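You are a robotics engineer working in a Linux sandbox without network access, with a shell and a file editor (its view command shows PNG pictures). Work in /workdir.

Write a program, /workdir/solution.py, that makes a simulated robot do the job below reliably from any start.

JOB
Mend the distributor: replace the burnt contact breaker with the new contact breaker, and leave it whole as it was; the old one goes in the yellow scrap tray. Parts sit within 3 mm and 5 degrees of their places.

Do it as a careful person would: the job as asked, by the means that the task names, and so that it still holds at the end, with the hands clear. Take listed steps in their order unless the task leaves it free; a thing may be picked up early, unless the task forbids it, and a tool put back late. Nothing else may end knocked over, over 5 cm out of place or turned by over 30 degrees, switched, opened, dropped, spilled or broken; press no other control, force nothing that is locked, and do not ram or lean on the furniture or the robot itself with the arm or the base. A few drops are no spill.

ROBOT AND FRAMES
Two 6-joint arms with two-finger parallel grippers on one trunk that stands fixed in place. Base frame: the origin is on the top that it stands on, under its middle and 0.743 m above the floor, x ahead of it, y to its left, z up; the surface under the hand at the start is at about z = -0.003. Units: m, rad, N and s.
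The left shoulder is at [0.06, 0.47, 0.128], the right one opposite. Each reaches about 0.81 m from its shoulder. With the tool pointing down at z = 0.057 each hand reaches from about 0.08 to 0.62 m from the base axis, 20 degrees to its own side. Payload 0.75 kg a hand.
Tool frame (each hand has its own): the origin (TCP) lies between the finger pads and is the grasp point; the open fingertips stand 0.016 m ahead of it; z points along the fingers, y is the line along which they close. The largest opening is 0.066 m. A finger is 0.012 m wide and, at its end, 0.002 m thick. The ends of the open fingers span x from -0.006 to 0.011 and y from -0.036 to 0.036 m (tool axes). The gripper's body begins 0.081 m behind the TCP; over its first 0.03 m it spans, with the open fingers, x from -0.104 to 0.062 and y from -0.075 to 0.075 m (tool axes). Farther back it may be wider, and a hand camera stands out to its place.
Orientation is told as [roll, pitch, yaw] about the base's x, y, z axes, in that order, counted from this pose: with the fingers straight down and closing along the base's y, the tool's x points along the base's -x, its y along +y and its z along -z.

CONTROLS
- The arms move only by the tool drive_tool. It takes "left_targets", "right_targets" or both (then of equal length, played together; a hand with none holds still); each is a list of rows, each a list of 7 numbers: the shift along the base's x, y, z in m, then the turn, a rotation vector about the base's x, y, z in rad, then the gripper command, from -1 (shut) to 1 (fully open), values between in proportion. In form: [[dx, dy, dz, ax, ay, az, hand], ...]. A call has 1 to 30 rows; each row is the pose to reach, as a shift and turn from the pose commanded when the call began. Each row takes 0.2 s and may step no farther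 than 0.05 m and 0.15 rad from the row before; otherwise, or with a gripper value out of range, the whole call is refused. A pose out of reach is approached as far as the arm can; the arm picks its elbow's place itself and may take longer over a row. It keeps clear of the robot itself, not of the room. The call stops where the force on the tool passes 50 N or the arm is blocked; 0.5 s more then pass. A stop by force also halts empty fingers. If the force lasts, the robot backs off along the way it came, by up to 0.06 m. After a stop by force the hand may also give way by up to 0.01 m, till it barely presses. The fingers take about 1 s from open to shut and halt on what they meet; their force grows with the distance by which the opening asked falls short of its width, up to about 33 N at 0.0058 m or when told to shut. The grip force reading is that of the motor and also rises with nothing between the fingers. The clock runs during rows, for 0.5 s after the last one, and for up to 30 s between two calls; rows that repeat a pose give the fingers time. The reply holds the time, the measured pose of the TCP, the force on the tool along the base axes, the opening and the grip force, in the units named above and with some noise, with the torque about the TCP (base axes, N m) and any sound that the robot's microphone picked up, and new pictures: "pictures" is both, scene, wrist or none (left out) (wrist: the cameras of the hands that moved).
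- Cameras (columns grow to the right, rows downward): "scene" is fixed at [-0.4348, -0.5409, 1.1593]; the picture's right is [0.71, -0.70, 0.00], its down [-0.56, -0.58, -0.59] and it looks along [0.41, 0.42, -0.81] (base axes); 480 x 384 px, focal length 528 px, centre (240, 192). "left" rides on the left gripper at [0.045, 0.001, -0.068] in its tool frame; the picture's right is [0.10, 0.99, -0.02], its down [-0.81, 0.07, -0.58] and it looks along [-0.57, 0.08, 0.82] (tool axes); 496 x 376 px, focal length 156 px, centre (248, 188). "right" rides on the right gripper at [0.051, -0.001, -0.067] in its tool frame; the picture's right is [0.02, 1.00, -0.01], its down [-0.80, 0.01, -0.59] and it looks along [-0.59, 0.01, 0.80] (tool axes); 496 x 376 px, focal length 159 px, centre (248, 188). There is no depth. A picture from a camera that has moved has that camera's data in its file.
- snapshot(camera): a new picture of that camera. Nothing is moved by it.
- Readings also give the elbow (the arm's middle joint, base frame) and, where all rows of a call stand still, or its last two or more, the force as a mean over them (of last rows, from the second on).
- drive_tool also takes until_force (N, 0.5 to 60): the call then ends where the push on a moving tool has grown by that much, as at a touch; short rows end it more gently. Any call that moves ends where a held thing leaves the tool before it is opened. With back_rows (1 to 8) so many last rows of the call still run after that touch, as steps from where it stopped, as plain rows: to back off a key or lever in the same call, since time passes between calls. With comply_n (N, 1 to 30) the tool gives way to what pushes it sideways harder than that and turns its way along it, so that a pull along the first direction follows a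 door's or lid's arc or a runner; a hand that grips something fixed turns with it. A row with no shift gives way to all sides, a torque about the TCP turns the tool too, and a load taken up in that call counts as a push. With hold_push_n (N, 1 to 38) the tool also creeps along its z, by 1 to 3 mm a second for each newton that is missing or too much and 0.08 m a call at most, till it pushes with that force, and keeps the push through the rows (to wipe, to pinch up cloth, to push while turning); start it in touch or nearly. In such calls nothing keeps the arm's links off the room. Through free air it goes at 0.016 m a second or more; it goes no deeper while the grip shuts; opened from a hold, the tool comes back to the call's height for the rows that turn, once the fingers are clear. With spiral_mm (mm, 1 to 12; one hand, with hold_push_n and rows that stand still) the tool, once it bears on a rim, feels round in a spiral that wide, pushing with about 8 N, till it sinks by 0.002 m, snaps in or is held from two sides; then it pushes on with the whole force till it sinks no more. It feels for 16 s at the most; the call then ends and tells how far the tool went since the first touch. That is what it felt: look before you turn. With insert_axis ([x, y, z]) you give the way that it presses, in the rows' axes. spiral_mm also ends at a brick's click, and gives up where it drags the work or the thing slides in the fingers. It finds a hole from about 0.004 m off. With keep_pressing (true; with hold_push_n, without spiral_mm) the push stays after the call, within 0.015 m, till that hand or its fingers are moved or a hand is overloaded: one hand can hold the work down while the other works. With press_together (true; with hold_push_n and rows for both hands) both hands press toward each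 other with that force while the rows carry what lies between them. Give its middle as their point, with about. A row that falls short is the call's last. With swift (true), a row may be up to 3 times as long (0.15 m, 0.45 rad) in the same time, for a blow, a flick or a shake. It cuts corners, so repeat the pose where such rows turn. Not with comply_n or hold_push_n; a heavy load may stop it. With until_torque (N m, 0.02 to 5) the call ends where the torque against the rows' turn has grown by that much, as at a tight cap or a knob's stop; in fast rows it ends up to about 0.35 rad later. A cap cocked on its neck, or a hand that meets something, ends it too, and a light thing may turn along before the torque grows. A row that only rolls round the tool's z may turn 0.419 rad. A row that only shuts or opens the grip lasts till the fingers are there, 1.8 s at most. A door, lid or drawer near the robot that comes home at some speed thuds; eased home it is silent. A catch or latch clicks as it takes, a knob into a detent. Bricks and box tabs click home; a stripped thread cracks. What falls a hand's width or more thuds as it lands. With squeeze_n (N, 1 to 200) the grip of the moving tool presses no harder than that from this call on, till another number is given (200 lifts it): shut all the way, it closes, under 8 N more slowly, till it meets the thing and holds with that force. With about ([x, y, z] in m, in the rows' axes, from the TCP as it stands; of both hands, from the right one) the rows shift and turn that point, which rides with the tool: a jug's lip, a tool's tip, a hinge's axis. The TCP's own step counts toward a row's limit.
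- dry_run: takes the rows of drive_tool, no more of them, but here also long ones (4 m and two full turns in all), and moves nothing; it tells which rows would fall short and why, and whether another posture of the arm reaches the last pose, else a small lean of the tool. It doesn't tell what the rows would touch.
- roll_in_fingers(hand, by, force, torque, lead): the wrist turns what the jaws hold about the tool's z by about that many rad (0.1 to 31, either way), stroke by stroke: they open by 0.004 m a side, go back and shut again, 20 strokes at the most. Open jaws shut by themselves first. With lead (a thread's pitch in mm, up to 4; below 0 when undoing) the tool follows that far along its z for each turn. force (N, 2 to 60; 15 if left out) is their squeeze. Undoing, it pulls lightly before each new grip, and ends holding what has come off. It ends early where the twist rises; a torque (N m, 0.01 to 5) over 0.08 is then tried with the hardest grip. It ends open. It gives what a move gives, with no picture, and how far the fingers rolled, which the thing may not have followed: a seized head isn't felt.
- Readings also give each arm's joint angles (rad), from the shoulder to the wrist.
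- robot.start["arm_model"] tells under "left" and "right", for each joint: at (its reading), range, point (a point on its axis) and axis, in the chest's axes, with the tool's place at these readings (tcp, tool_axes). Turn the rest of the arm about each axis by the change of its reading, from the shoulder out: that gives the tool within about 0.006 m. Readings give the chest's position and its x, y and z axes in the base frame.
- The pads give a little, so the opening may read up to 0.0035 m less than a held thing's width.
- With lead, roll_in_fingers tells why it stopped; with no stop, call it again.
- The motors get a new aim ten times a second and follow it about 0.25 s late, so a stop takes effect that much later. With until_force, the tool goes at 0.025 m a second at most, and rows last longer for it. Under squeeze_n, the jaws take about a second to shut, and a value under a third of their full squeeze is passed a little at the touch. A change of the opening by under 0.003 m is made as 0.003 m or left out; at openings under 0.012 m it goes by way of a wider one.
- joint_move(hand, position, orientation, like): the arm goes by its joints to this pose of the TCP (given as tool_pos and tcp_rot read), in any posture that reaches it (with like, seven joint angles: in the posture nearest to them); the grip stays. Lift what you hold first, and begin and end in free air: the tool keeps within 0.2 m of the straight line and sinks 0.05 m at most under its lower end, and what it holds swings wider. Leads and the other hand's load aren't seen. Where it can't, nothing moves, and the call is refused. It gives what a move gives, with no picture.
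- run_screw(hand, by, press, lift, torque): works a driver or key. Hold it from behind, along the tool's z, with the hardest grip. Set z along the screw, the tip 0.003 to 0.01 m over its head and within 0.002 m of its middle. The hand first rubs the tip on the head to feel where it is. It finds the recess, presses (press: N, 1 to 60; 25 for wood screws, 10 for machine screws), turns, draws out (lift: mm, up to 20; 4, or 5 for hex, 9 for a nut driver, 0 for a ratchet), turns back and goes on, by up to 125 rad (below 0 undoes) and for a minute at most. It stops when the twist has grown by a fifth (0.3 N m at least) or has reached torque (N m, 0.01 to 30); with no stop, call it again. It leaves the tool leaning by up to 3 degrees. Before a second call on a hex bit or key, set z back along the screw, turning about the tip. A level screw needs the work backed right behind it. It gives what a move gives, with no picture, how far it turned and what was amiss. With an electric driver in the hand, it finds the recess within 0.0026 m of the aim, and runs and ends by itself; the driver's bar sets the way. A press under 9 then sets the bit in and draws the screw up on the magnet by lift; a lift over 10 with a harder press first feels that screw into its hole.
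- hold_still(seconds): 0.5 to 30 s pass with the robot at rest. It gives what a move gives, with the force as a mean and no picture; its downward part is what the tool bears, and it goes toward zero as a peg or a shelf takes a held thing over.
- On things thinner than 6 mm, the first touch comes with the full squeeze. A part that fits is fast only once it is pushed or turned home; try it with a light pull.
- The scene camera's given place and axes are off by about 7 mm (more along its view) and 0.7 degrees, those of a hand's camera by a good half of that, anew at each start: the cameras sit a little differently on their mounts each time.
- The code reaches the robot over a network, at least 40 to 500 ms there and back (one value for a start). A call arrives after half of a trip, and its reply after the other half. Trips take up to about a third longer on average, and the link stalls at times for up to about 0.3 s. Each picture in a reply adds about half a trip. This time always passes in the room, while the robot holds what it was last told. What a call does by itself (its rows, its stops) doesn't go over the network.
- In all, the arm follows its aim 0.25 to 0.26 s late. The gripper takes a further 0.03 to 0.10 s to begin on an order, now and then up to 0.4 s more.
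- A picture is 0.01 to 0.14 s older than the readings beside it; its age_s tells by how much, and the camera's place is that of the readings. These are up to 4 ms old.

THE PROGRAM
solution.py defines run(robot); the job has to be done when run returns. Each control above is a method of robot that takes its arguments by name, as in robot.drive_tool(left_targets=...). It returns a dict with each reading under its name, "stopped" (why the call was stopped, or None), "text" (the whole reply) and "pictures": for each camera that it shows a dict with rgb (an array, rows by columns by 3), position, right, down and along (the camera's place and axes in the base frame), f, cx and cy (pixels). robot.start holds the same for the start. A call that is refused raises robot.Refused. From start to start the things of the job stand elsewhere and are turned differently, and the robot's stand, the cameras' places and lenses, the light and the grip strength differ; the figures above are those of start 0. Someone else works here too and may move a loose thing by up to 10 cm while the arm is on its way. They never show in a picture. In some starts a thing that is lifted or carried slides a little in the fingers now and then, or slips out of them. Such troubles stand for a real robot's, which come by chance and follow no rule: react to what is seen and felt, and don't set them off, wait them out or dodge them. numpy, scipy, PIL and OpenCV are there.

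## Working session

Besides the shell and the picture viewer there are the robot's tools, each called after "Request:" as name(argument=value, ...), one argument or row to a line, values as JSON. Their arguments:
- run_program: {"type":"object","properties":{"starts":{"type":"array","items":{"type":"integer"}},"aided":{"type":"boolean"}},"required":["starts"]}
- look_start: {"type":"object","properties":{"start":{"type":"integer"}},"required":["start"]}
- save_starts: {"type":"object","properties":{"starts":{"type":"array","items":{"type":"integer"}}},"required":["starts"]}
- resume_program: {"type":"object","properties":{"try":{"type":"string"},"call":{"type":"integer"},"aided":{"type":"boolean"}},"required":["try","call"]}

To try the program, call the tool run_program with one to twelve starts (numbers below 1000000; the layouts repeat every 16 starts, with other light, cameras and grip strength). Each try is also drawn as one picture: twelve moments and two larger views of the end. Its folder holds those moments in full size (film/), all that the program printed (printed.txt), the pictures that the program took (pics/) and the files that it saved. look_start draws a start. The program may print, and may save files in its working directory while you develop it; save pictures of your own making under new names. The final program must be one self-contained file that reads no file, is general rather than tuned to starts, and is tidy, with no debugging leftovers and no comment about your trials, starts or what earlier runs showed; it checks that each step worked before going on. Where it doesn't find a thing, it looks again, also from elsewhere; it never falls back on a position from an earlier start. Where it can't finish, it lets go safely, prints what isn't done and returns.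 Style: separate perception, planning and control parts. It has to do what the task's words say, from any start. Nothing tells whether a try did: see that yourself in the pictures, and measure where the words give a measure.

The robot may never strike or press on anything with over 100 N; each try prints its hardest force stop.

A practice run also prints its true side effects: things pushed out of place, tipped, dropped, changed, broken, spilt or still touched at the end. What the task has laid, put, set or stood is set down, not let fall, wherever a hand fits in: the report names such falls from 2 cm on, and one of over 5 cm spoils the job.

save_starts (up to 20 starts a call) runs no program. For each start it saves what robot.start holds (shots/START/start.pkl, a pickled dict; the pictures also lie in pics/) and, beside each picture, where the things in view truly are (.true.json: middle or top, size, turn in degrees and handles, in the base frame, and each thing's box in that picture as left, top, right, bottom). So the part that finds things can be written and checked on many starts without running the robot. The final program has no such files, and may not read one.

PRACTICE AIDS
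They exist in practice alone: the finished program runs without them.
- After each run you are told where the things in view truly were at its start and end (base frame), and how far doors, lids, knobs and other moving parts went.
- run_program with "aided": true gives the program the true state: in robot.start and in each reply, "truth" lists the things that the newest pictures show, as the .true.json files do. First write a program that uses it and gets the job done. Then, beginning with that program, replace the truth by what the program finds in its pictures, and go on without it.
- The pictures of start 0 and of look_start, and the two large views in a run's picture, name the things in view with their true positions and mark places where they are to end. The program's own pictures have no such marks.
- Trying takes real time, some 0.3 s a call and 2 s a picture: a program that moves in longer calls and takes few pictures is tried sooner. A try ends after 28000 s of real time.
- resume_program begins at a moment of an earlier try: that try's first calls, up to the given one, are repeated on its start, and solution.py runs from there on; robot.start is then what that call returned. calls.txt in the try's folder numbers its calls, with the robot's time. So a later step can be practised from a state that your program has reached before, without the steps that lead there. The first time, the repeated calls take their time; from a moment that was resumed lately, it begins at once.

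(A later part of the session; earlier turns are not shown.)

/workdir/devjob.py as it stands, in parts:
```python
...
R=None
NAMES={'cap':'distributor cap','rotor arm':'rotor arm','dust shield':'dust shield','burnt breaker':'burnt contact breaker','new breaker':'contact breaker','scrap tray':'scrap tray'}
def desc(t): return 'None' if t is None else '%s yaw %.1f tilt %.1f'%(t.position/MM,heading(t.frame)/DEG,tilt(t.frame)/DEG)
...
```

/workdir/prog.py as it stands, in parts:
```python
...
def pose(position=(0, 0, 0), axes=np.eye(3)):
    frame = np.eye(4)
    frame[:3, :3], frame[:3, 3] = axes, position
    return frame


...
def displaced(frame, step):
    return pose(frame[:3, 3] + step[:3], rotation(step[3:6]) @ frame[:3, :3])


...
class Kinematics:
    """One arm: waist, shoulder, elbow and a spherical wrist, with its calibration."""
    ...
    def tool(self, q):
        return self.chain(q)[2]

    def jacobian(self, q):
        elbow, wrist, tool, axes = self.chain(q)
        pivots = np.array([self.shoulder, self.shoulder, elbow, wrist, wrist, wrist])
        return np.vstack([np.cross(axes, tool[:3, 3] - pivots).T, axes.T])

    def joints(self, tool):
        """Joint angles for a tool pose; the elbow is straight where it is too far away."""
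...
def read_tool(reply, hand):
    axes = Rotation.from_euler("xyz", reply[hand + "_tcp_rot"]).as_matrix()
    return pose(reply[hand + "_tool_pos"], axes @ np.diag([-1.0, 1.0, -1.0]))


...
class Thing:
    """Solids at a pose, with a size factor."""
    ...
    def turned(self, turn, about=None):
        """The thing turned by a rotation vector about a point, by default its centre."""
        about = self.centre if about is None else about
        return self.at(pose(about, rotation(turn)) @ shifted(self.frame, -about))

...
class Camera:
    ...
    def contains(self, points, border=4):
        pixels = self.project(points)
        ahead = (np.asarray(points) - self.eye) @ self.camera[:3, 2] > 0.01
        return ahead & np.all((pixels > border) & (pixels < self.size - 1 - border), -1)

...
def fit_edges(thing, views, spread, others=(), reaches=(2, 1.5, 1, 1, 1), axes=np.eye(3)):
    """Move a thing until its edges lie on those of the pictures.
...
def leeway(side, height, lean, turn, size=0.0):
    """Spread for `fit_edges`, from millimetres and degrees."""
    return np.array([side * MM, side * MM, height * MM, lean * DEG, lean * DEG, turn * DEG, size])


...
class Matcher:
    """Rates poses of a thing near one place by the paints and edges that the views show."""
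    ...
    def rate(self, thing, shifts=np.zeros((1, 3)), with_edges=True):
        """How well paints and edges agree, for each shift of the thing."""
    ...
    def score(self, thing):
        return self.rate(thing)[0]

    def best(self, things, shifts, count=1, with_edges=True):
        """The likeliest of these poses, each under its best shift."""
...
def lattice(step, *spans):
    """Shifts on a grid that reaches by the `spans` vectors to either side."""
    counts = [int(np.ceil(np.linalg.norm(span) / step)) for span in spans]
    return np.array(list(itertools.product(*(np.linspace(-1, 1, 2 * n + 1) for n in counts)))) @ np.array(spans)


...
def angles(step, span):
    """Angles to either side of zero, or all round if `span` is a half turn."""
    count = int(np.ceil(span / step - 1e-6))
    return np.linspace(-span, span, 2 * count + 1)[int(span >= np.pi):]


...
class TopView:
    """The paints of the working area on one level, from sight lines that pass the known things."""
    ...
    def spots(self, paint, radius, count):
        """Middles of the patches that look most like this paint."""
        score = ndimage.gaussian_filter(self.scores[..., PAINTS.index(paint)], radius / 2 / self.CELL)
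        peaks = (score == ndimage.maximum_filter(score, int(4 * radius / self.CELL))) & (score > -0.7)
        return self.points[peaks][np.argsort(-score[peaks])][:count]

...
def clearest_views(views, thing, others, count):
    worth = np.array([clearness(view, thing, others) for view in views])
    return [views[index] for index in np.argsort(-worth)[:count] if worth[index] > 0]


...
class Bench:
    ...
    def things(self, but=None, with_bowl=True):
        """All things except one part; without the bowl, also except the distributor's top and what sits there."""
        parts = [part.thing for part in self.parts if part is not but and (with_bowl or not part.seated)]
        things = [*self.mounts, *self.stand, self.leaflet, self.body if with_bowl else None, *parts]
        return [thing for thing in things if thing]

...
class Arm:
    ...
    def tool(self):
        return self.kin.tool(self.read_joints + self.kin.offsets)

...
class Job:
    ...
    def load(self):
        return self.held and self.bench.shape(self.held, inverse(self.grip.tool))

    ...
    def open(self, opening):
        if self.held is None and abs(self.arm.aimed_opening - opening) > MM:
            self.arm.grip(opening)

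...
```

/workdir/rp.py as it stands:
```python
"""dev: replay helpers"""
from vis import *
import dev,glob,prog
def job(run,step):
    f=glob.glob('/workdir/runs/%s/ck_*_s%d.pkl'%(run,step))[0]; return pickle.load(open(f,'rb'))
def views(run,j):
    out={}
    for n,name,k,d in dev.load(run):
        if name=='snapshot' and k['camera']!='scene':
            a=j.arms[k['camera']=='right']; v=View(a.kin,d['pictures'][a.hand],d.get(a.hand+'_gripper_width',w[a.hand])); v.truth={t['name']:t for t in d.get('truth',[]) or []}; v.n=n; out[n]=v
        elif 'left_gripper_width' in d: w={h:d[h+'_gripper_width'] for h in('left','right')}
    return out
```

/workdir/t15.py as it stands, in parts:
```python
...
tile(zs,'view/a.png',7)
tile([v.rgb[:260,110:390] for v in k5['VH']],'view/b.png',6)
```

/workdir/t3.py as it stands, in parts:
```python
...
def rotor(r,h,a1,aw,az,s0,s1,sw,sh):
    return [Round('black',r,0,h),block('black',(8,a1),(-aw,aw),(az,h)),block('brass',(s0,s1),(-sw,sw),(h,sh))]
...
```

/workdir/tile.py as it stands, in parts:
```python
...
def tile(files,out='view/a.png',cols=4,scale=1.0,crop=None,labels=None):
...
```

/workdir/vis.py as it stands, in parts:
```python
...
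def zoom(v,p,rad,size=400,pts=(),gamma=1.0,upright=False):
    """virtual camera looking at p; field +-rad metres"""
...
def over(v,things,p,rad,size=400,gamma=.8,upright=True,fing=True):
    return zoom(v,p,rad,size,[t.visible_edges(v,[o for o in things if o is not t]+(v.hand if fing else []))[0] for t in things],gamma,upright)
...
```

```bash
cd /workdir && cat > t35.py <<'E'
from rp import *
views=V=pickle.load(open('v3.pkl','rb'))
spot=TopView(V,1.5*BODY_HEIGHT*MM).spots('red',.03,3)[0]; print(spot/MM)
sizes = [Thing(CAP, pose([*spot[:2], BODY_HEIGHT * scale * MM]), scale) for scale in np.arange(0.94, 1.23, 0.04)]
middling = sizes[len(sizes) // 2]
near=clearest_views(views, middling, (), 8)
matcher = Matcher(middling, near)
cap, = matcher.best(sizes, lattice(4 * MM, *np.diag([12, 12, 20]) * MM), with_edges=False); print(desc(cap),matcher.score(cap))
variants = [Thing(CAP, cap.turned(UP * angle).frame, cap.scale * factor) for angle in np.arange(0, 90, 15) * DEG for factor in (0.97, 1, 1.03, 1.06)]
cap, = matcher.best(variants, lattice(3 * MM, *6 * MM * np.eye(3))); print(desc(cap),matcher.score(cap))
cap, = matcher.best([cap.turned(UP * angle) for angle in angles(4 * DEG, 8 * DEG)], lattice(MM, *2 * MM * np.eye(3))); print(desc(cap),matcher.score(cap))
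cap, f = fit_edges(cap, views, leeway(4, 4, 0, 5, 0.03), reaches=(3, 2, 2, 1.5, 1, 1, 1)); print(desc(cap),matcher.score(cap),f,matcher.rate(cap,with_edges=False))
tile([over(v,[cap],cap.centre,.07,300,gamma=1) for v in near],'view/a.png',4)
E
python t35.py
```

```text
[124.00 -38.00 131.10]
[124.00 -38.00  62.16] yaw -0.0 tilt 0.0 s 0.940 1.0587824222760929
[124.00 -32.00  56.16] yaw 15.0 tilt 0.0 s 0.912 1.1378449289551638
[124.00 -33.00  54.16] yaw 11.0 tilt 0.0 s 0.912 1.1556456676425102
[124.07 -32.88  54.37] yaw 10.9 tilt 0.0 s 0.922 1.1466030601608344 0.13427843021881086 [0.50]
```

View /workdir/view/a.png

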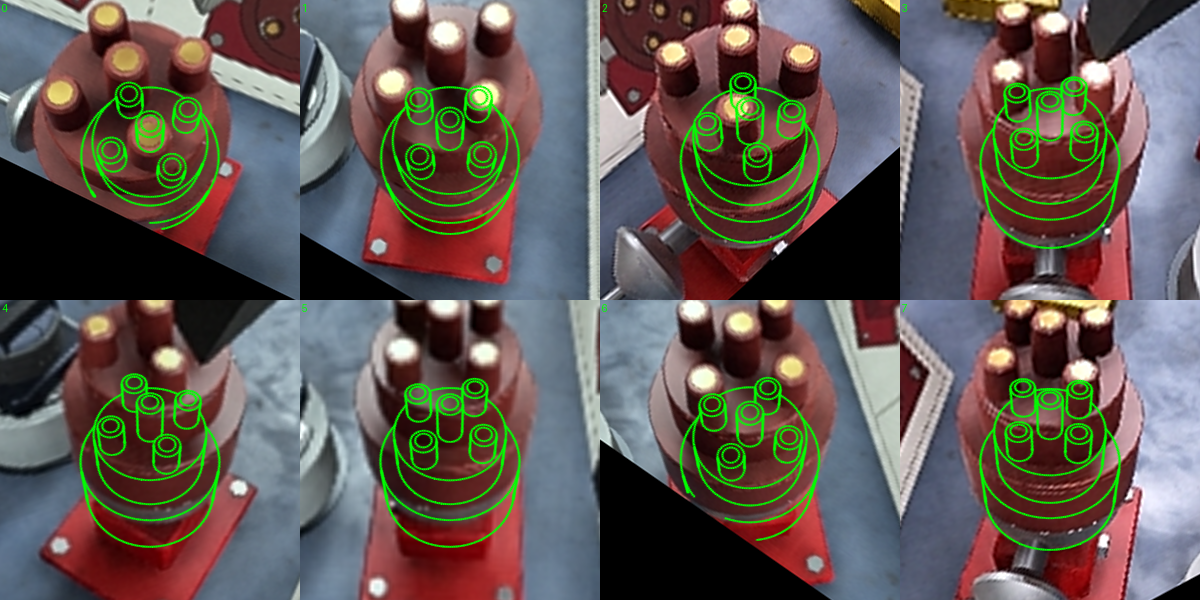

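```bash
cd /workdir && cat > t36.py <<'E'
from rp import *
run='019_start8'; j=job(run,7); V=views(run,j); b=j.bench
last=None
for n,name,k,d in dev.load(run):
    for t in d.get('truth',[]) or []:
        if t['name']=='rotor arm' and (last is None or np.linalg.norm(np.subtract(t['centre'],last))>.004): print(n,d.get('time_s'),t); last=t['centre']
vs=[v for n,v in V.items() if 560<n<=584]; print([v.n for v in vs])
b.rotor.thing=None; others=b.things(b.rotor)
tv=TopView(vs,b.floor+.015,others); sp=tv.spots('black',.0108,8); print(sp/MM)
p=np.array([.044,.181,0])
sc=tv.scores[::-1,::-1,2]
tile([zoom(v,p,.05,240) for v in vs if v.contains(p)][:12],'view/a.png',6)
cv2.imwrite('view/b.png',cv2.resize(np.uint8(127+127*np.clip(sc,-1,1)),None,fx=2,fy=2))
tile(['view/a.png','view/b.png'],'view/a.png',1)
E
python t36.py
```

```text
149 None {'name': 'rotor arm', 'centre': [0.13, 0.073, 0.128], 'size': [0.036, 0.024, 0.022], 'yaw': -90.0, 'tilt': 0, 'foot_top_z': [0.117, 0.139]}
175 269.1 {'name': 'rotor arm', 'centre': [0.13, 0.073, 0.133], 'size': [0.036, 0.024, 0.022], 'yaw': -90.0, 'tilt': 0, 'foot_top_z': [0.121, 0.144]}
177 271.1 {'name': 'rotor arm', 'centre': [0.13, 0.073, 0.138], 'size': [0.036, 0.024, 0.022], 'yaw': -90.0, 'tilt': 0, 'foot_top_z': [0.127, 0.149]}
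179 273.0 {'name': 'rotor arm', 'centre': [0.131, 0.074, 0.144], 'size': [0.036, 0.024, 0.022], 'yaw': -90.0, 'tilt': 0, 'foot_top_z': [0.134, 0.155]}
183 276.9 {'name': 'rotor arm', 'centre': [0.131, 0.074, 0.149], 'size': [0.036, 0.024, 0.022], 'yaw': -90.0, 'tilt': 0, 'foot_top_z': [0.138, 0.16]}
185 278.9 {'name': 'rotor arm', 'centre': [0.131, 0.074, 0.155], 'size': [0.036, 0.024, 0.022], 'yaw': -89.0, 'tilt': 0, 'foot_top_z': [0.144, 0.166]}
187 281.5 {'name': 'rotor arm', 'centre': [0.099, 0.133, 0.181], 'size': [0.036, 0.024, 0.022], 'yaw': -89.0, 'tilt': 0, 'foot_top_z': [0.17, 0.191]}
188 284.9 {'name': 'rotor arm', 'centre': [0.092, 0.211, 0.05], 'size': [0.036, 0.024, 0.022], 'yaw': -150.0, 'tilt': 4, 'foot_top_z': [0.037, 0.062]}
189 286.1 {'name': 'rotor arm', 'centre': [0.092, 0.211, 0.023], 'size': [0.036, 0.024, 0.022], 'yaw': -150.0, 'tilt': 4, 'foot_top_z': [0.011, 0.035]}
191 287.4 {'name': 'rotor arm', 'centre': [0.092, 0.211, 0.017], 'size': [0.036, 0.024, 0.022], 'yaw': -150.0, 'tilt': 4, 'foot_top_z': [0.005, 0.03]}
192 288.4 {'name': 'rotor arm', 'centre': [0.093, 0.211, 0.011], 'size': [0.036, 0.024, 0.022], 'yaw': -150.0, 'tilt': 4, 'foot_top_z': [-0.001, 0.024]}
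194 290.4 {'name': 'rotor arm', 'centre': [0.093, 0.211, 0.005], 'size': [0.036, 0.024, 0.022], 'yaw': -150.0, 'tilt': 4, 'foot_top_z': [-0.007, 0.018]}
196 292.3 {'name': 'rotor arm', 'centre': [0.092, 0.21, 0.001], 'size': [0.036, 0.024, 0.022], 'yaw': -150.0, 'tilt': 0, 'foot_top_z': [-0.009, 0.012]}
483 694.3 {'name': 'rotor arm', 'centre': [0.044, 0.181, 0.001], 'size': [0.036, 0.024, 0.022], 'yaw': -148.0, 'tilt': 0, 'foot_top_z': [-0.009, 0.012]}
[562, 564, 566, 568, 570, 572, 574, 576, 578, 580, 582, 584]
[[ 124.00  160.00    6.56]
 [ 154.00  158.00    6.56]
 [  26.00   70.00    6.56]
 [ -10.00   72.00    6.56]
 [  54.00  194.00    6.56]
 [ -62.00 -344.00    6.56]
 [ -80.00 -408.00    6.56]
 [ 184.00  -86.00    6.56]]
```

View /workdir/view/a.png

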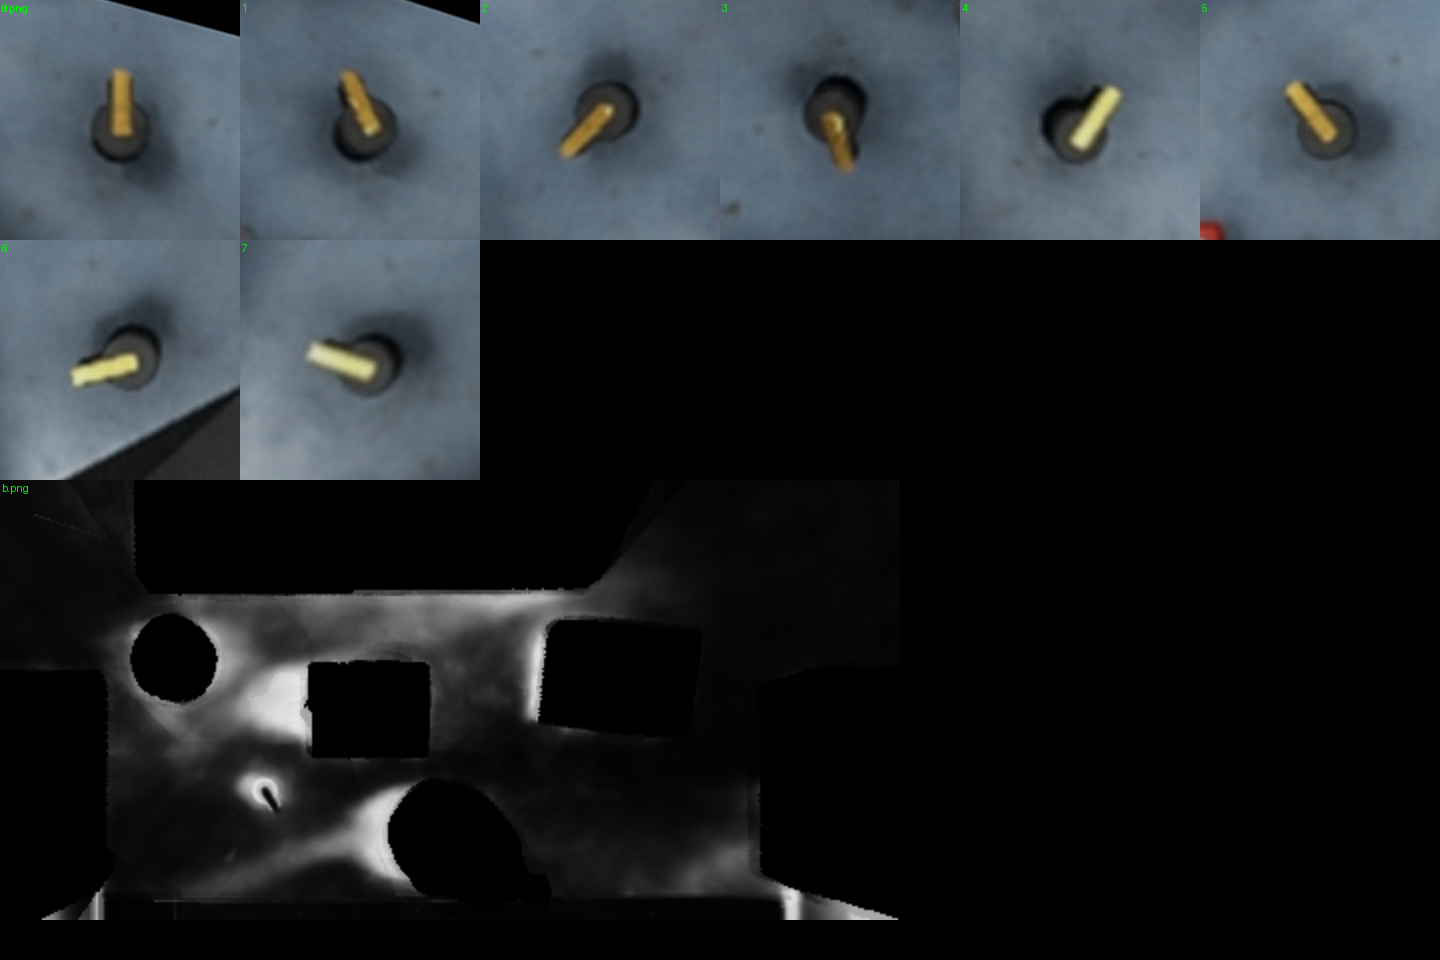

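```bash
cd /workdir && cat > tl.py <<'E'
import sys,dev,numpy as np
run,a,b,part=sys.argv[1],int(sys.argv[2]),int(sys.argv[3]),sys.argv[4]
for n,name,k,d in dev.load(run):
    if a<=n<=b:
        h='left' if 'left_targets' in k or k.get('camera')=='left' else 'right'
        t=[(t['centre'],t['yaw'],t['tilt']) for t in d.get('truth',[]) or [] if t['name']==part]
        print(n,name[:5],h[0],d.get('time_s'),d.get(h+'_tool_pos'),d.get(h+'_gripper_width'),d.get(h+'_finger_force'),d.get(h+'_contact_force'),t,d.get('heard',''),(d.get('stopped') or '')[:60])
E
python tl.py 019_start7 90 106 'distributor cap'; ./lg 019_start2 300 345 f| grep -v settle; ./lg 019_start2 545 570 f | grep -v settle;  ./lg 019_start4 375 420 f | grep -v settle; ./lg 019_start8 400 414 f; grep -h -A8 '"contact breaker"' shots/*/pics/*.true.json | grep -c tilt; python - <<'E'
import json,glob
s=set()
for f in glob.glob('/workdir/shots/*/**/*.true.json',recursive=True):
    d=json.load(open(f)); d=d if isinstance(d,list) else d.get('things',d)
    for t in d:
        if t['name']=='contact breaker': s.add((t.get('tilt'),t['yaw']))
print(s)
E
```

```text
90 drive l 202.2 [0.1023, 0.0596, 0.1422] 0.0659 0.2 [0.5, -1.1, 4.0] [([0.096, 0.056, 0.13], -90.0, 0)]  
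91 drive l 203.6 [0.1022, 0.0601, 0.1411] 0.0659 0.0 [-0.2, -0.7, 2.6] [([0.096, 0.056, 0.13], -90.0, 0)]  
92 drive l 205.3 [0.1024, 0.0599, 0.1409] 0.0581 33.0 [0.2, -1.2, 9.5] [([0.096, 0.056, 0.13], -90.0, 0)]  
93 drive l 206.6 [0.1023, 0.0598, 0.1409] 0.0581 32.4 [-1.0, 4.5, -4.1] [([0.096, 0.056, 0.13], -90.0, 0)]  
94 drive l 207.9 [0.1025, 0.0606, 0.145] 0.0581 33.1 [-0.1, 3.3, -3.7] [([0.096, 0.057, 0.134], -90.0, 0)] pop 
95 drive l 209.3 [0.1032, 0.0594, 0.1505] 0.0581 32.6 [0.2, -3.5, -2.1] [([0.096, 0.056, 0.14], -90.0, 0)]  
96 drive l 210.6 [0.1032, 0.06, 0.1554] 0.0581 32.9 [-0.2, -1.7, -4.8] [([0.096, 0.057, 0.145], -90.0, 1)]  
97 drive l 211.9 [0.1032, 0.0598, 0.1611] 0.0581 33.1 [-0.6, -1.0, -4.8] [([0.096, 0.056, 0.151], -90.0, 0)]  
98 drive l 213.2 [0.1027, 0.0599, 0.1677] 0.0581 33.1 [-0.1, -0.3, -5.5] [([0.096, 0.057, 0.157], -90.0, 0)]  
99 drive l 214.6 [0.1029, 0.0588, 0.1737] 0.0581 32.9 [0.3, -0.7, -5.3] [([0.096, 0.056, 0.163], -90.0, 0)]  
100 drive l 215.9 [0.1031, 0.0605, 0.1776] 0.0581 32.9 [0.0, -1.8, -5.5] [([0.096, 0.057, 0.167], -90.0, 0)]  
101 drive l 217.2 [0.103, 0.0599, 0.1806] 0.0591 0.2 [0.7, -0.8, -4.3] [([0.093, 0.056, 0.133], -90.0, 4)]  
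102 drive l 218.5 [0.1028, 0.0605, 0.1831] 0.0118 33.1 [0.0, 1.3, 0.2] [([0.096, 0.057, 0.132], -91.0, 0)]  stopped in row 1 (left hand): the held thing left the tool; 
103 drive l 220.9 [0.1277, 0.1208, 0.2214] 0.0 25.7 [0.1, 0.9, -0.5] [([0.096, 0.056, 0.131], -98.0, 0)]  stopped in row 5 (left hand): the held thing left the tool; 
104 drive l 224.5 [0.2004, 0.3084, 0.3142] 0.0 26.2 [2.1, -3.2, 1.9] [([0.096, 0.056, 0.131], -98.0, 0)]  
105 drive l 227.2 [0.2003, 0.3084, 0.3142] 0.0657 0.0 [-0.5, 1.5, -1.7] [([0.096, 0.056, 0.131], -98.0, 0)]  
106 snaps l None None None None None [([0.096, 0.056, 0.131], -98.0, 0)]  
#305    creep r -> True dir [-0.67 -0.74  0.10] miss [ 0.27  0.47 -0.37] [0.05 0.04 0.01] 13.7/13 11.4/13 9.8/13 7.0/13 3.8/12 1.3/12 0.6/12
#306    travel r [106.04   9.23 172.91] yaw -150 lean 0 miss [1.44 2.21 0.20]
#308    travel r [118.43  80.00 143.85] yaw 5 lean 0 miss [1.42 1.09 8.56]
#309   has_moved burnt breaker False TRUE [121.00  79.00  93.00] yaw -85.0 tilt 0
#311    creep r -> True dir [ 0.48 -0.09 -0.87] miss [-2.69  1.07 -6.48] [-1.16  0.03  0.28] -0.7/2 -4.2/3
#317    creep r -> True dir [ 0.43 -0.17 -0.89] miss [ 1.00 -0.18 -0.62] [-0.07  0.08 -0.04] 3.5/4 2.5/5 2.0/3 1.6/1 1.4/4 -1.0/5
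#318   has_moved burnt breaker False TRUE [121.00  79.00  93.00] yaw -85.0 tilt 0
#324    creep r -> False dir [-0.07  0.01 -1.00] miss [ 1.45  0.56 11.32] [ 0.86  0.00 -0.05] 15.6/1 12.7/2 10.6/-1 12.4/-3 12.3/1 11.4/2
#325 !!!! burnt breaker: the fingers did not get round it; trying again
#325   choose_grip burnt breaker R w 25.4 [125.94  79.98 113.14] yaw 5 lean 0 cpu 0.3
#326    creep r -> True dir [-0.73  0.05 -0.68] miss [ 3.88 -0.10  9.88] [ 0.94 -0.23  0.06] 9.6/-3
#327    travel r [ 95.74  20.07 142.85] yaw 30 lean 0 miss [-2.57  0.11 -1.58]
#328    travel r [122.52  79.69 142.85] yaw 30 lean 0 miss [ 0.07 -1.26  6.09]
#329    grip 66.0 -> 66.1 {}
#331    travel r [142.52  45.05 142.85] yaw 120 lean 0 miss [-0.26  0.40 -4.14]
#333    travel r [142.52  45.05 202.85] yaw 120 lean 0 miss [ 0.62 -0.61  5.89]
#334    travel r [122.52  79.69 142.85] yaw -150 lean 0 miss [-0.90  0.65  4.11]
#335   measure burnt breaker True [122.00  79.01  92.15] yaw -88.1 tilt 0.2 TRUE [121.00  79.00  93.00] yaw -85.0 tilt 0
#335   choose_grip burnt breaker R w 25.4 [125.43  79.90 112.10] yaw 2 lean 0 cpu 0.4
#336    grip 35.8 -> 36.0 {}
#338    creep r -> False dir [-0.63 -0.78  0.05] miss [  6.91   7.06 -10.30] [-0.97 -0.03  0.13] 13.2/10 10.4/13
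#339    travel r [106.04   9.23 172.91] yaw -150 lean 0 miss [ 0.13  0.04 -5.46]
#341    travel r [120.51  79.92 146.53] yaw 2 lean 0 miss [-0.58  0.40  4.25]
#342   has_moved burnt breaker False TRUE [121.00  79.00  93.00] yaw -85.0 tilt 0
#344    creep r -> True dir [ 0.47 -0.03 -0.88] miss [-1.31 -0.31 -9.44] [-1.12  0.06  0.12] 3.6/1 -7.7/2
#545    travel l [138.06  76.16 169.57] yaw -85 lean 1 miss [ 0.73 -0.31  0.25]
#546   in hand: moved [ 0.44  0.19 -0.69] [-0.15  2.91 -0.02] score 2.20 [138.79  80.47 146.97] yaw -85.7 tilt 2.8 TRUE [137.00  79.00 145.00] yaw -86.0 tilt 1 w 60.0
#546   choose_way way_to_goal [137.93  77.09 116.14] yaw -86 lean 2 cpu 0.1
#547    travel l [137.87  77.30 169.08] yaw -86 lean 2 miss [-0.59 -0.81 -2.20]
#548   in hand: moved [-0.11 -0.02  0.18] [-0.01 -0.22  0.00] score 2.15 [137.27  79.81 143.77] yaw -85.8 tilt 0.2 TRUE [135.00  79.00 142.00] yaw -86.0 tilt 1 w 60.0
#548   choose_way way_to_goal [137.95  77.12 116.30] yaw -86 lean 1 cpu 0.1
#550    creep l -> True dir [ 0.12  0.11 -0.99] miss [0.24 0.50 0.24] [ 0.20  0.11 -0.12] 3.4/-0 0.2/3
#561    creep l -> True dir [-0.01 -0.01 -1.00] miss [-0.07  0.07  0.47] [-0.13 -0.08 -0.10] 30.8/2 30.2/3 22.6/4 19.0/1 16.6/2 13.2/4 10.2/3 7.5/3 4.8/3 1.9/4 0.5/3
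#562   in hand: moved [ 0.01 -0.07  0.03] [-0.05 -0.02 -0.00] score 2.31 [138.05  80.42 102.43] yaw -85.6 tilt 0.2 TRUE [136.00  80.00 101.00] yaw -86.0 tilt 2 w 60.0
#565    creep l -> False dir [ 0.01 -0.01 -1.00] miss [0.22 0.48 5.95] [-0.13 -0.08 -0.00] 9.0/3 7.6/5 5.9/12
#566 !!!! dust shield: it caught before its seat; trying again
#567   in hand: moved [-0.73 -0.06  0.11] [ 0.55 -4.57 -0.02] score 2.20 [138.45  80.96 135.68] yaw -85.5 tilt 4.0 TRUE [136.00  81.00 134.00] yaw -86.0 tilt 3 w 60.0
#567   choose_way way_to_goal [137.97  75.97 116.14] yaw -86 lean 3 cpu 0.1
#570    creep l -> True dir [-0.02  0.13  0.99] miss [-0.23 -0.01 -0.52] [0.08 0.10 0.12] 7.0/4 3.8/5 0.5/5
#375    travel l [ 89.90 167.45  99.89] yaw -60 lean 0 miss [ 0.54 -0.36  0.05]
#376    travel l [131.55 133.06 111.89] yaw -150 lean 0 miss [0.50 0.38 1.18]
#377   measure new breaker True [45.09 83.67  0.69] yaw 54.6 tilt 0.0 TRUE [47.00 82.00  0.00] yaw 55.0 tilt 0
#377   choose_grip new breaker L w 25.4 [40.61 85.85 20.61] yaw 145 lean 10 cpu 0.7
#378    grip 37.6 -> 37.5 {}
#379    travel l [ 43.17 152.25 115.74] yaw 145 lean 10 miss [-0.00 -0.77  0.24]
#380    travel l [39.99 92.33 55.74] yaw 145 lean 10 miss [0.55 1.05 1.44]
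#381   has_moved new breaker False TRUE [47.00 82.00  0.00] yaw 55.0 tilt 0
#384    creep l -> True dir [-0.42 -0.47 -0.78] miss [-0.83 -0.71  1.67] [-0.52 -0.03 -0.70] 6.0/4 2.7/3 0.6/3
#389    creep l -> True dir [ 0.18 -0.04 -0.98] miss [0.64 0.85 0.16] [0.10 0.17 0.23] 10.4/1 7.7/2 4.1/1 1.3/2 0.1/3
#390   has_moved new breaker False TRUE [47.00 82.00  0.00] yaw 55.0 tilt 0
   #397 t=726.4 drive_tool: left hand out of reach, approached as far as the arm can: row 2 (row 2: the arm would meet the robot's body; short by 0.003 m and 0.0 rad)
#397    creep l -> False dir [ 0.10 -0.15 -0.98] miss [-1.05  0.50  5.92] [ 0.09 -0.01  0.20] 13.6/2 10.7/3 7.7/3 6.0/3 6.0/3 6.0/3 6.0/3
#398 !!!! new breaker: the fingers did not get round it; trying again
#398   choose_grip new breaker L w 25.4 [40.61 85.85 20.61] yaw 145 lean 10 cpu 0.6
#399    creep l -> True dir [ 0.89  0.42 -0.16] miss [-5.36 -3.00  4.44] [ 0.41 -0.30 -0.13] 6.8/1
#400    travel l [ 43.17 152.25 115.74] yaw 145 lean 10 miss [0.51 1.25 7.01]
#401    travel l [131.23 133.02 111.43] yaw -150 lean 0 miss [2.05 3.05 4.63]
#402    grip 66.0 -> 66.0 {}
#404    travel l [ 89.62 167.41  99.43] yaw -60 lean 0 miss [-1.13  1.29  2.69]
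#405    travel l [ 24.62 117.66  74.43] yaw -60 lean 0 miss [0.15 2.60 2.72]
#407    travel l [-41.98 133.02  51.43] yaw -30 lean 0 miss [-0.26  1.30  1.71]
#408   measure new breaker True [45.69 84.82  0.49] yaw 54.2 tilt 0.0 TRUE [47.00 83.00  0.00] yaw 54.0 tilt 0
#408   choose_grip new breaker L w 25.4 [41.23 87.03 20.41] yaw 144 lean 10 cpu 0.8
#409    grip 37.6 -> 38.2 {}
#410    travel l [ -4.60 190.45  51.43] yaw -30 lean 0 miss [0.76 0.01 0.76]
#412    travel l [ 22.09 151.54  56.96] yaw 144 lean 10 miss [ 1.13 -1.16  0.95]
#413    travel l [38.73 91.63 56.96] yaw 144 lean 10 miss [ 0.41 -0.05  1.02]
#414   has_moved new breaker False TRUE [47.00 83.00  0.00] yaw 54.0 tilt 0
#419    creep l -> True dir [-0.23 -0.17 -0.96] miss [-0.71 -3.50  0.75] [-0.49  0.10 -0.29] 6.7/1 4.0/1 1.5/4 1.0/2 -0.0/2
#401    travel r [ 96.70  17.99 163.03] yaw -10 lean 6 miss [-0.09 -1.97  0.96]
#402    travel r [101.20  77.82 138.03] yaw -10 lean 6 miss [-0.95 -1.49  1.30]
#403   in hand: moved [ 0.71 -0.05  0.21] [-0.35  5.09 -0.23] score 1.76 [ 96.89  76.41 120.96] yaw -89.1 tilt 5.1 TRUE [100.00  77.00 120.00] yaw -89.0 tilt 5 w 26.9
#403   choose_way way_to_goal [115.47  78.12 108.47] yaw -10 lean 11 cpu 0.1
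#408    creep r -> True dir [ 0.93  0.11 -0.36] miss [-0.96 -0.39 -1.57] [-0.29 -0.16  0.14] 13.4/0 10.2/1 5.3/-1 2.4/0 0.4/-1
#411    creep r -> True dir [ 0.09  0.04 -1.00] miss [ 0.06 -0.57 -1.65] [-0.57 -0.11 -0.01] 9.0/-2 8.5/2 -1.6/2
#414    creep r -> False dir [-0.12  0.03 -0.99] miss [1.85 0.21 8.90] [ 0.51 -0.13 -0.10] 9.1/8 9.0/9
#414 !!!! new breaker: the hand met something on its way; trying again
90
{(0, -134.0), (0, 46.0), (0, 55.0), (0, 135.0), (0, -116.0), (0, 138.0), (0, 3.0), (0, 112.0), (0, -152.0), (0, -20.0), (0, 105.0), (0, -175.0), (0, 69.0), (0, 27.0), (0, 101.0), (0, -73.0)}
```

```bash
cd /workdir
cat > jl.py <<'E'
from rp import *
def joint_log(run,hand):
    L=dev.load(run); st=L[0][3]; kin=Kinematics(st,hand)
    q=kin.joints(read_tool(st,hand)); sag=lambda q:Arm.WEIGHT*Arm.GIVE*kin.jacobian(q)[2]
    cmd=kin.tool(q+sag(q)); out=[]
    for n,name,k,d in L:
        if name=='drive_tool' and hand+'_targets' in k:
            rows=k[hand+'_targets']; cmd=displaced(cmd,np.array(rows[-1][:6])); q=kin.joints(read_tool(d,hand))
            reset='now the measured' in d['text']
            if reset: cmd=kin.tool(q)
            out.append(dict(n=n,t=d['time_s'],q=q,qc=kin.joints(cmd),sag=sag(q),f=np.array(d[hand+'_contact_force']),m=np.array(d[hand+'_moment']),rows=len(rows),reset=reset or 'out of reach' in d['text'],w=d[hand+'_gripper_width'],raw=np.array(d[hand+'_joint angles'])))
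    return kin,out
if __name__=='__main__':
    import sys
    kin,J=joint_log(sys.argv[1],sys.argv[2]); np.set_printoptions(precision=1,formatter={'float':lambda x:'%6.1f'%x})
    for a,b in zip(J,J[1:]):
        if int(sys.argv[3])<=b['n']<=int(sys.argv[4]):
            tau=kin.jacobian(b['q']).T@np.r_[b['f'],b['m']]
            print(b['n'],'%2d'%b['rows'],'dq',np.clip((b['q']-a['q'])*1e3,-99,99)[:5],'e',((b['qc']-b['q']-b['sag'])*1e3)[:5],'tau',tau[:3],'q2 %.2f'%b['q'][2])
E
python jl.py 019_start2 right 297 360
```

```text
298  3 dq [   0.6   -1.8    3.7   -3.8   -3.6] e [   2.5   13.3  -10.7    2.9    6.1] tau [  -0.3    0.8    2.3] q2 0.40
299  2 dq [   3.3   -5.0   42.5   -1.0  -13.1] e [   2.2  -15.7   -4.7    4.5    6.0] tau [  -0.0   -1.0   -3.2] q2 0.44
300  2 dq [   2.4  -10.1   16.4    1.6   -5.1] e [   3.0  -21.4    5.1    2.9    0.8] tau [   0.4   -0.7   -3.0] q2 0.45
301  2 dq [   0.7  -15.1   11.8   -0.4   -4.5] e [   3.6  -21.5    6.9    5.6   -0.6] tau [   0.0   -0.8   -3.2] q2 0.47
302  2 dq [   3.6   -6.3    4.0    4.2    1.8] e [   2.3  -29.2   21.0    3.9  -10.1] tau [  -0.2   -0.9   -3.2] q2 0.47
303  2 dq [   1.1  -28.8   46.5    0.6  -23.5] e [   3.5  -18.6    2.3    3.7    0.7] tau [  -0.1   -0.9   -3.0] q2 0.52
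304  2 dq [   3.4  -10.5   17.9   -0.0   -7.3] e [   3.6  -19.0    0.1    3.9    2.8] tau [  -0.3   -0.8   -3.1] q2 0.53
305  2 dq [   1.0   -2.3    0.2    1.2    0.5] e [   3.8  -20.1    3.1    2.9    2.1] tau [   0.0   -0.5   -2.9] q2 0.54
306  5 dq [  -2.0  -99.0   99.0   -0.4  -99.0] e [  -1.2  -15.6   -1.6    2.9    5.7] tau [   0.3   -0.3   -2.7] q2 0.93
307 29 dq [  -5.9   99.0  -99.0   -6.5   99.0] e [  -1.0   15.3  -15.1    0.3    9.9] tau [  -0.5   -0.1    0.2] q2 0.49
308  9 dq [  -4.1   99.0  -99.0    7.1   96.5] e [  -1.4    7.6   -0.7    1.4   -1.6] tau [   0.5    1.3    2.4] q2 0.28
310  2 dq [  -5.6   -5.1   56.9    0.4  -43.5] e [  -0.4   -4.0  -12.7    1.5    9.6] tau [  -0.1   -1.0   -2.3] q2 0.34
311  2 dq [  -0.6   -7.9   27.9   -0.5  -18.1] e [  -3.7  -17.0   -4.6    2.8    2.9] tau [   0.4   -1.4   -3.3] q2 0.37
312  2 dq [  -5.4  -17.3   38.7    3.0  -25.8] e [  -2.0  -22.7    6.3    0.6   -1.6] tau [  -0.4   -1.0   -3.1] q2 0.40
313  2 dq [  -0.3  -23.0   46.3    1.4  -34.3] e [  -2.1  -17.3   -2.8   -1.6    3.1] tau [   0.3   -1.4   -3.5] q2 0.45
314  2 dq [  -0.1   -1.2    4.3    0.2   -4.1] e [  -2.9  -19.3    2.1   -1.8   -0.5] tau [  -0.4   -0.8   -3.2] q2 0.45
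315  2 dq [  -1.3   -1.0    2.2    0.0   -1.2] e [  -2.3  -20.7    7.1   -1.8   -5.3] tau [  -0.2    0.3   -1.4] q2 0.46
316  2 dq [  -0.9    1.7   -3.5   -1.5   -0.6] e [  -2.0  -24.3   16.8   -0.3   -9.9] tau [  -0.0   -1.0   -3.1] q2 0.45
317  2 dq [  -0.0   -2.9   14.5    0.0  -11.6] e [  -2.5  -23.0    7.9   -0.3   -3.1] tau [  -0.1   -1.5   -3.5] q2 0.47
319  2 dq [   0.0    0.0    0.0    0.0    0.0] e [  -1.7  -28.7   24.2   -1.0  -16.9] tau [   0.1   -0.5   -2.4] q2 0.47
320  2 dq [  -0.1   -4.2   17.4    0.0  -13.3] e [  -1.7  -28.8   20.8   -1.0  -15.5] tau [  -0.0   -1.0   -2.9] q2 0.49
321  2 dq [  -0.1  -17.6   39.7    0.7  -34.3] e [  -0.3  -14.4   -5.3   -2.4    6.6] tau [   0.0    0.6   -0.9] q2 0.53
322  2 dq [   0.0    0.8   -7.6   -1.1   11.7] e [   1.0   -8.9    0.5   -2.3   -4.3] tau [   0.6    1.6    1.4] q2 0.52
323  2 dq [  -0.1   -0.6    1.5    0.7   -3.8] e [   1.0   -9.9   12.0   -2.9  -11.9] tau [  -0.3   -0.4   -0.9] q2 0.52
324  2 dq [  -0.5    1.7    0.0    0.3   -7.8] e [   1.4  -12.9   24.6   -3.3  -15.3] tau [   0.5   -0.8   -1.4] q2 0.52
325  6 dq [   1.1   16.3  -99.0   -3.8   99.0] e [   0.2   12.4   -8.8    0.6    3.0] tau [  -0.0    1.3    2.7] q2 0.40
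326  2 dq [   9.3    1.9   -8.7   -0.2    6.8] e [   1.1    7.9   -1.2    0.7   -1.6] tau [   0.0    1.4    2.8] q2 0.39
327  7 dq [  45.3  -99.0   99.0   -0.1  -99.0] e [   1.5  -20.7   10.1   -1.3   -7.5] tau [   0.1   -0.2   -2.6] q2 0.97
328  5 dq [ -45.7   99.0  -99.0   -1.0   99.0] e [  -1.1   18.2  -20.6   -0.1    9.1] tau [   0.3    1.6    2.9] q2 0.42
329  3 dq [  -0.2    2.1   -3.9    0.4    4.6] e [  -0.9   16.1  -16.7   -0.5    4.5] tau [  -0.6    1.4    2.0] q2 0.42
331 19 dq [ -44.6  -99.0   99.0   -0.0  -99.0] e [  -2.9  -19.0    4.3    2.6   -0.5] tau [  -0.1   -0.5   -2.9] q2 0.74
333  4 dq [  -2.4   32.5  -99.0    1.2   99.0] e [  -0.8   11.5   -6.6    1.5    1.7] tau [   0.1    1.8    3.0] q2 0.44
334 18 dq [  49.8   99.0  -52.3   -3.0  -92.7] e [   3.0   20.2  -23.3    0.1   10.1] tau [   0.2    1.3    2.5] q2 0.39
336  3 dq [   0.3    2.1   -4.2   -0.3   -0.7] e [   2.7   18.1  -19.0    0.4   10.9] tau [  -0.4    0.6    1.0] q2 0.39
337  2 dq [   1.4    1.3   16.8   -0.2    2.0] e [   3.8  -17.6   14.6    1.3   -6.7] tau [   0.2   -0.8   -2.4] q2 0.40
338  2 dq [   3.0  -16.6   43.9    0.0  -22.2] e [   4.1  -17.2   -2.3    1.3    4.7] tau [  -0.1   -1.2   -3.2] q2 0.45
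339  5 dq [  11.6  -99.0   99.0   -1.1  -99.0] e [   3.7  -13.9   -3.9    2.4    6.3] tau [  -0.1   -0.5   -2.9] q2 0.94
340 29 dq [ -11.8   99.0  -99.0    3.6   99.0] e [  -1.5   14.6  -13.8    0.3    7.9] tau [   0.1    1.4    2.8] q2 0.56
341 10 dq [  -2.7   99.0  -99.0    1.8   91.8] e [  -1.2    1.9   10.3   -1.8   -8.3] tau [  -0.3    0.7    2.3] q2 0.35
343  2 dq [  -4.3    0.2   27.0   -0.6  -23.3] e [  -0.7   -5.4   16.7   -0.8   -9.1] tau [  -0.0   -0.8   -1.5] q2 0.38
344  2 dq [  -3.4    2.3   35.8    0.4  -21.9] e [  -1.2  -16.5    4.5   -0.3   -1.5] tau [  -0.1   -1.6   -3.2] q2 0.41
345  2 dq [  -6.9   -5.3   12.9    3.0  -13.2] e [   0.3  -24.6   11.5   -2.6   -6.9] tau [   0.3   -0.7   -3.0] q2 0.43
346  2 dq [   0.4  -17.2   32.1   -0.9  -27.3] e [   2.1  -20.7    5.9   -2.8   -0.8] tau [   0.1   -1.0   -3.3] q2 0.46
347  2 dq [  -0.2    0.8   -1.5    0.0    0.7] e [   2.1  -23.6   12.4   -2.7   -5.6] tau [  -0.0   -0.8   -2.5] q2 0.46
348  2 dq [   0.0    0.0    0.0    0.0    0.0] e [   1.9  -25.5   17.4   -2.7   -9.7] tau [   0.3   -0.6   -2.5] q2 0.46
349  2 dq [  -0.0   -2.0    9.1    0.0   -7.1] e [   1.7  -25.3   13.2   -2.7   -6.6] tau [  -0.0   -1.7   -3.7] q2 0.47
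350  2 dq [   0.0   -2.1  -11.6   -0.0   13.6] e [   2.2  -16.1   -6.2   -3.3    0.6] tau [   0.1    1.9    1.0] q2 0.45
351  2 dq [  -0.2    0.8   13.6    0.0  -14.4] e [   2.4  -23.0    9.7   -3.3   -4.4] tau [  -0.1   -0.8   -3.2] q2 0.47
352  1 dq [  -0.3    0.3  -29.0    0.9   23.8] e [   4.9  -18.9   12.5   -4.7  -11.1] tau [   0.2   -0.0   -0.6] q2 0.44
353  2 dq [   0.7   -2.2   34.0   -0.3  -29.8] e [   4.2  -22.7    7.8   -4.4   -0.6] tau [  -0.1   -1.1   -3.2] q2 0.47
354  1 dq [   1.3   -3.6   -5.4   -0.2   10.0] e [   4.9  -14.0  -14.5   -5.1    8.8] tau [  -0.3    1.7    0.6] q2 0.47
355  2 dq [   0.2    0.5    5.7    0.5   -9.2] e [   4.7  -19.1    3.8   -5.6    1.4] tau [  -0.1   -0.7   -3.0] q2 0.47
356  2 dq [   1.0   -6.5   17.4   -0.4   -8.9] e [   5.0  -13.4   -9.3   -6.2    9.1] tau [  -0.1   -0.5   -2.5] q2 0.49
358  2 dq [   0.5   -1.6    3.0    0.2   -2.4] e [   5.2  -13.7   -4.5   -7.2    3.1] tau [  -0.5    0.3   -1.2] q2 0.49
359  2 dq [  -0.2   -0.9   10.6    0.0   -9.8] e [   5.4  -18.0   -0.7   -7.2    0.9] tau [  -0.2   -1.2   -3.4] q2 0.50
360  2 dq [  -0.2   -0.6    1.1    0.3   -2.5] e [   6.3  -17.2    4.6   -8.4   -3.9] tau [   0.6   -0.5   -2.1] q2 0.51
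```

```bash
cd /workdir && cat > t37.py <<'E'
from jl import *
import os
if not os.path.exists('jl.pkl'):
    D={}
    for r in ['018_start0','018_start1']+['019_start%d'%s for s in(2,4,5,6,8,12)]:
        for h in('left','right'): D[r,h]=joint_log(r,h)
    pickle.dump(D,open('jl.pkl','wb'))
D=pickle.load(open('jl.pkl','rb'))
np.set_printoptions(formatter={'float':lambda x:'%6.1f'%x})
for (r,h),(kin,J) in D.items():
    rows=[(b['q']-a['q'],b['qc']-b['q'],kin.jacobian(b['q'])[2],b['q'],b['rows']) for a,b in zip(J,J[1:]) if not b['reset']]
    dq,e,lev,q,nr=map(np.array,zip(*rows)); e=e*1e3; s=''
    for j in (0,1,2,3,4,5):
        ok=(np.abs(dq[:,j])>(2e-3 if j!=2 else 4e-3))&(nr<=2); y=e[:,j].copy()
        if j==2: ok&=q[:,2]>.8
        if j==1: ok&=np.abs(dq[:,2])>3e-3; y+=(q[:,2]<.8)*.48*(e[:,2]-7.5*np.sign(dq[:,2])-24.3*lev[:,2])
        if j==4: ok&=q[:,2]>.8
        sg=np.sign(dq[:,j]); A=np.c_[sg,sg*(np.abs(lev[:,j])-.35),lev[:,j],0*sg+1] if j==1 else np.c_[sg,lev[:,j]] if j==2 else sg[:,None]
        w=np.ones(ok.sum())
        for _ in range(8):
            x=np.linalg.lstsq(A[ok]*w[:,None],y[ok]*w,rcond=None)[0]; res=y[ok]-A[ok]@x; w=1/np.hypot(1,res/1.5)
        s+=' | %d %s %.1f'%(ok.sum(),x,1.48*np.median(np.abs(res))) if ok.any() else ' | -'
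    print(r[4:],h[0],s)
E
python t37.py
```

```text
start0 l  | 43 [   0.6] 3.3 | 117 [  10.6   17.2   48.0    5.5] 3.1 | 193 [   5.6   33.5] 2.9 | 71 [  -0.0] 2.7 | 295 [   2.9] 3.6 | 117 [  -0.7] 4.3
start0 r  | 31 [   2.3] 1.4 | 39 [   8.1  -10.4   20.6   -9.5] 4.5 | 12 [   7.3   25.1] 2.0 | 31 [  -0.6] 2.6 | 38 [   3.7] 6.3 | 71 [   1.9] 4.0
start1 l  | 38 [   2.2] 3.2 | 99 [   8.5   19.4   26.5   -8.5] 3.9 | 208 [   7.5   24.5] 4.1 | 56 [  -0.6] 2.2 | 301 [   3.8] 5.2 | 99 [  -0.4] 4.7
start1 r  | 17 [   0.1] 3.7 | 23 [  12.6    6.9   48.8   -0.6] 1.1 | 52 [   5.6    9.8] 4.8 | 18 [  -0.2] 2.6 | 95 [   2.6] 5.9 | 44 [   0.5] 6.4
start2 l  | 40 [   0.5] 2.0 | 125 [  10.7   18.0   38.3   -5.3] 3.8 | 234 [   8.0   19.6] 3.4 | 70 [  -0.5] 1.7 | 346 [   4.2] 4.2 | 126 [  -0.6] 3.9
start2 r  | 20 [   1.7] 1.9 | 64 [  11.1   27.2   47.4    1.6] 1.8 | 18 [   5.2   29.2] 1.7 | 17 [  -0.1] 2.0 | 38 [   3.1] 4.5 | 42 [   0.3] 3.7
start4 l  | 64 [   1.1] 6.3 | 124 [  24.0  -84.3  100.7   37.2] 12.2 | 263 [  15.6  -33.9] 22.7 | 75 [   0.6] 4.1 | 368 [   5.3] 68.6 | 133 [  -0.6] 9.6
start4 r  | 11 [   1.3] 1.6 | 11 [  10.4   13.9   21.8   -7.6] 0.9 | 25 [   6.7   32.4] 1.8 | 6 [   0.1] 1.7 | 41 [   1.1] 2.7 | 19 [   3.1] 6.2
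start5 l  | 50 [   1.0] 2.1 | 124 [   9.4    5.0   46.1   -1.0] 4.5 | 258 [   5.1   47.5] 5.7 | 74 [   0.3] 2.7 | 372 [   4.0] 5.5 | 121 [  -0.1] 3.5
start5 r  | 13 [   5.5] 2.8 | 11 [  -7.0 -187.1 -161.7  -55.6] 0.5 | 27 [   6.0   18.7] 2.5 | 8 [  -0.0] 4.5 | 42 [   3.7] 3.4 | 20 [   3.0] 4.8
start6 l  | 50 [   5.0] 23.3 | 88 [  11.0   -4.1 -375.1  -92.8] 55.2 | 128 [   5.0   36.2] 4.4 | 120 [  34.4] 130.7 | 220 [   5.7] 9.3 | 135 [   3.9] 104.1
start6 r  | 7 [   2.5] 0.3 | 14 [   9.9   -7.5   62.7    0.4] 1.3 | 8 [   5.1   24.2] 1.0 | 4 [   0.5] 2.3 | 17 [   5.2] 2.3 | 17 [   0.4] 5.1
start8 l  | 27 [   0.2] 3.3 | 84 [  11.5   36.2   33.4   -4.6] 2.3 | 132 [   6.8   27.3] 2.7 | 32 [   2.6] 4.7 | 185 [   3.3] 3.3 | 73 [   0.6] 5.5
start8 r  | 29 [   2.5] 2.1 | 38 [  10.1   -2.1   18.2   -8.5] 2.3 | 18 [   5.3   24.0] 2.3 | 25 [  -0.5] 1.9 | 42 [   1.4] 5.6 | 44 [   0.7] 3.8
start12 l  | 28 [   0.7] 1.9 | 116 [  10.0   16.8   44.0   -2.9] 2.3 | 220 [   6.4   34.6] 3.5 | 77 [  -0.1] 2.0 | 327 [   2.7] 4.4 | 99 [  -1.6] 4.9
start12 r  | 31 [   3.0] 1.3 | 29 [   8.5  -16.0   -1.9  -15.3] 2.6 | 18 [   6.2   32.9] 3.0 | 24 [   1.0] 1.8 | 41 [   2.1] 6.1 | 54 [   1.1] 3.6
```

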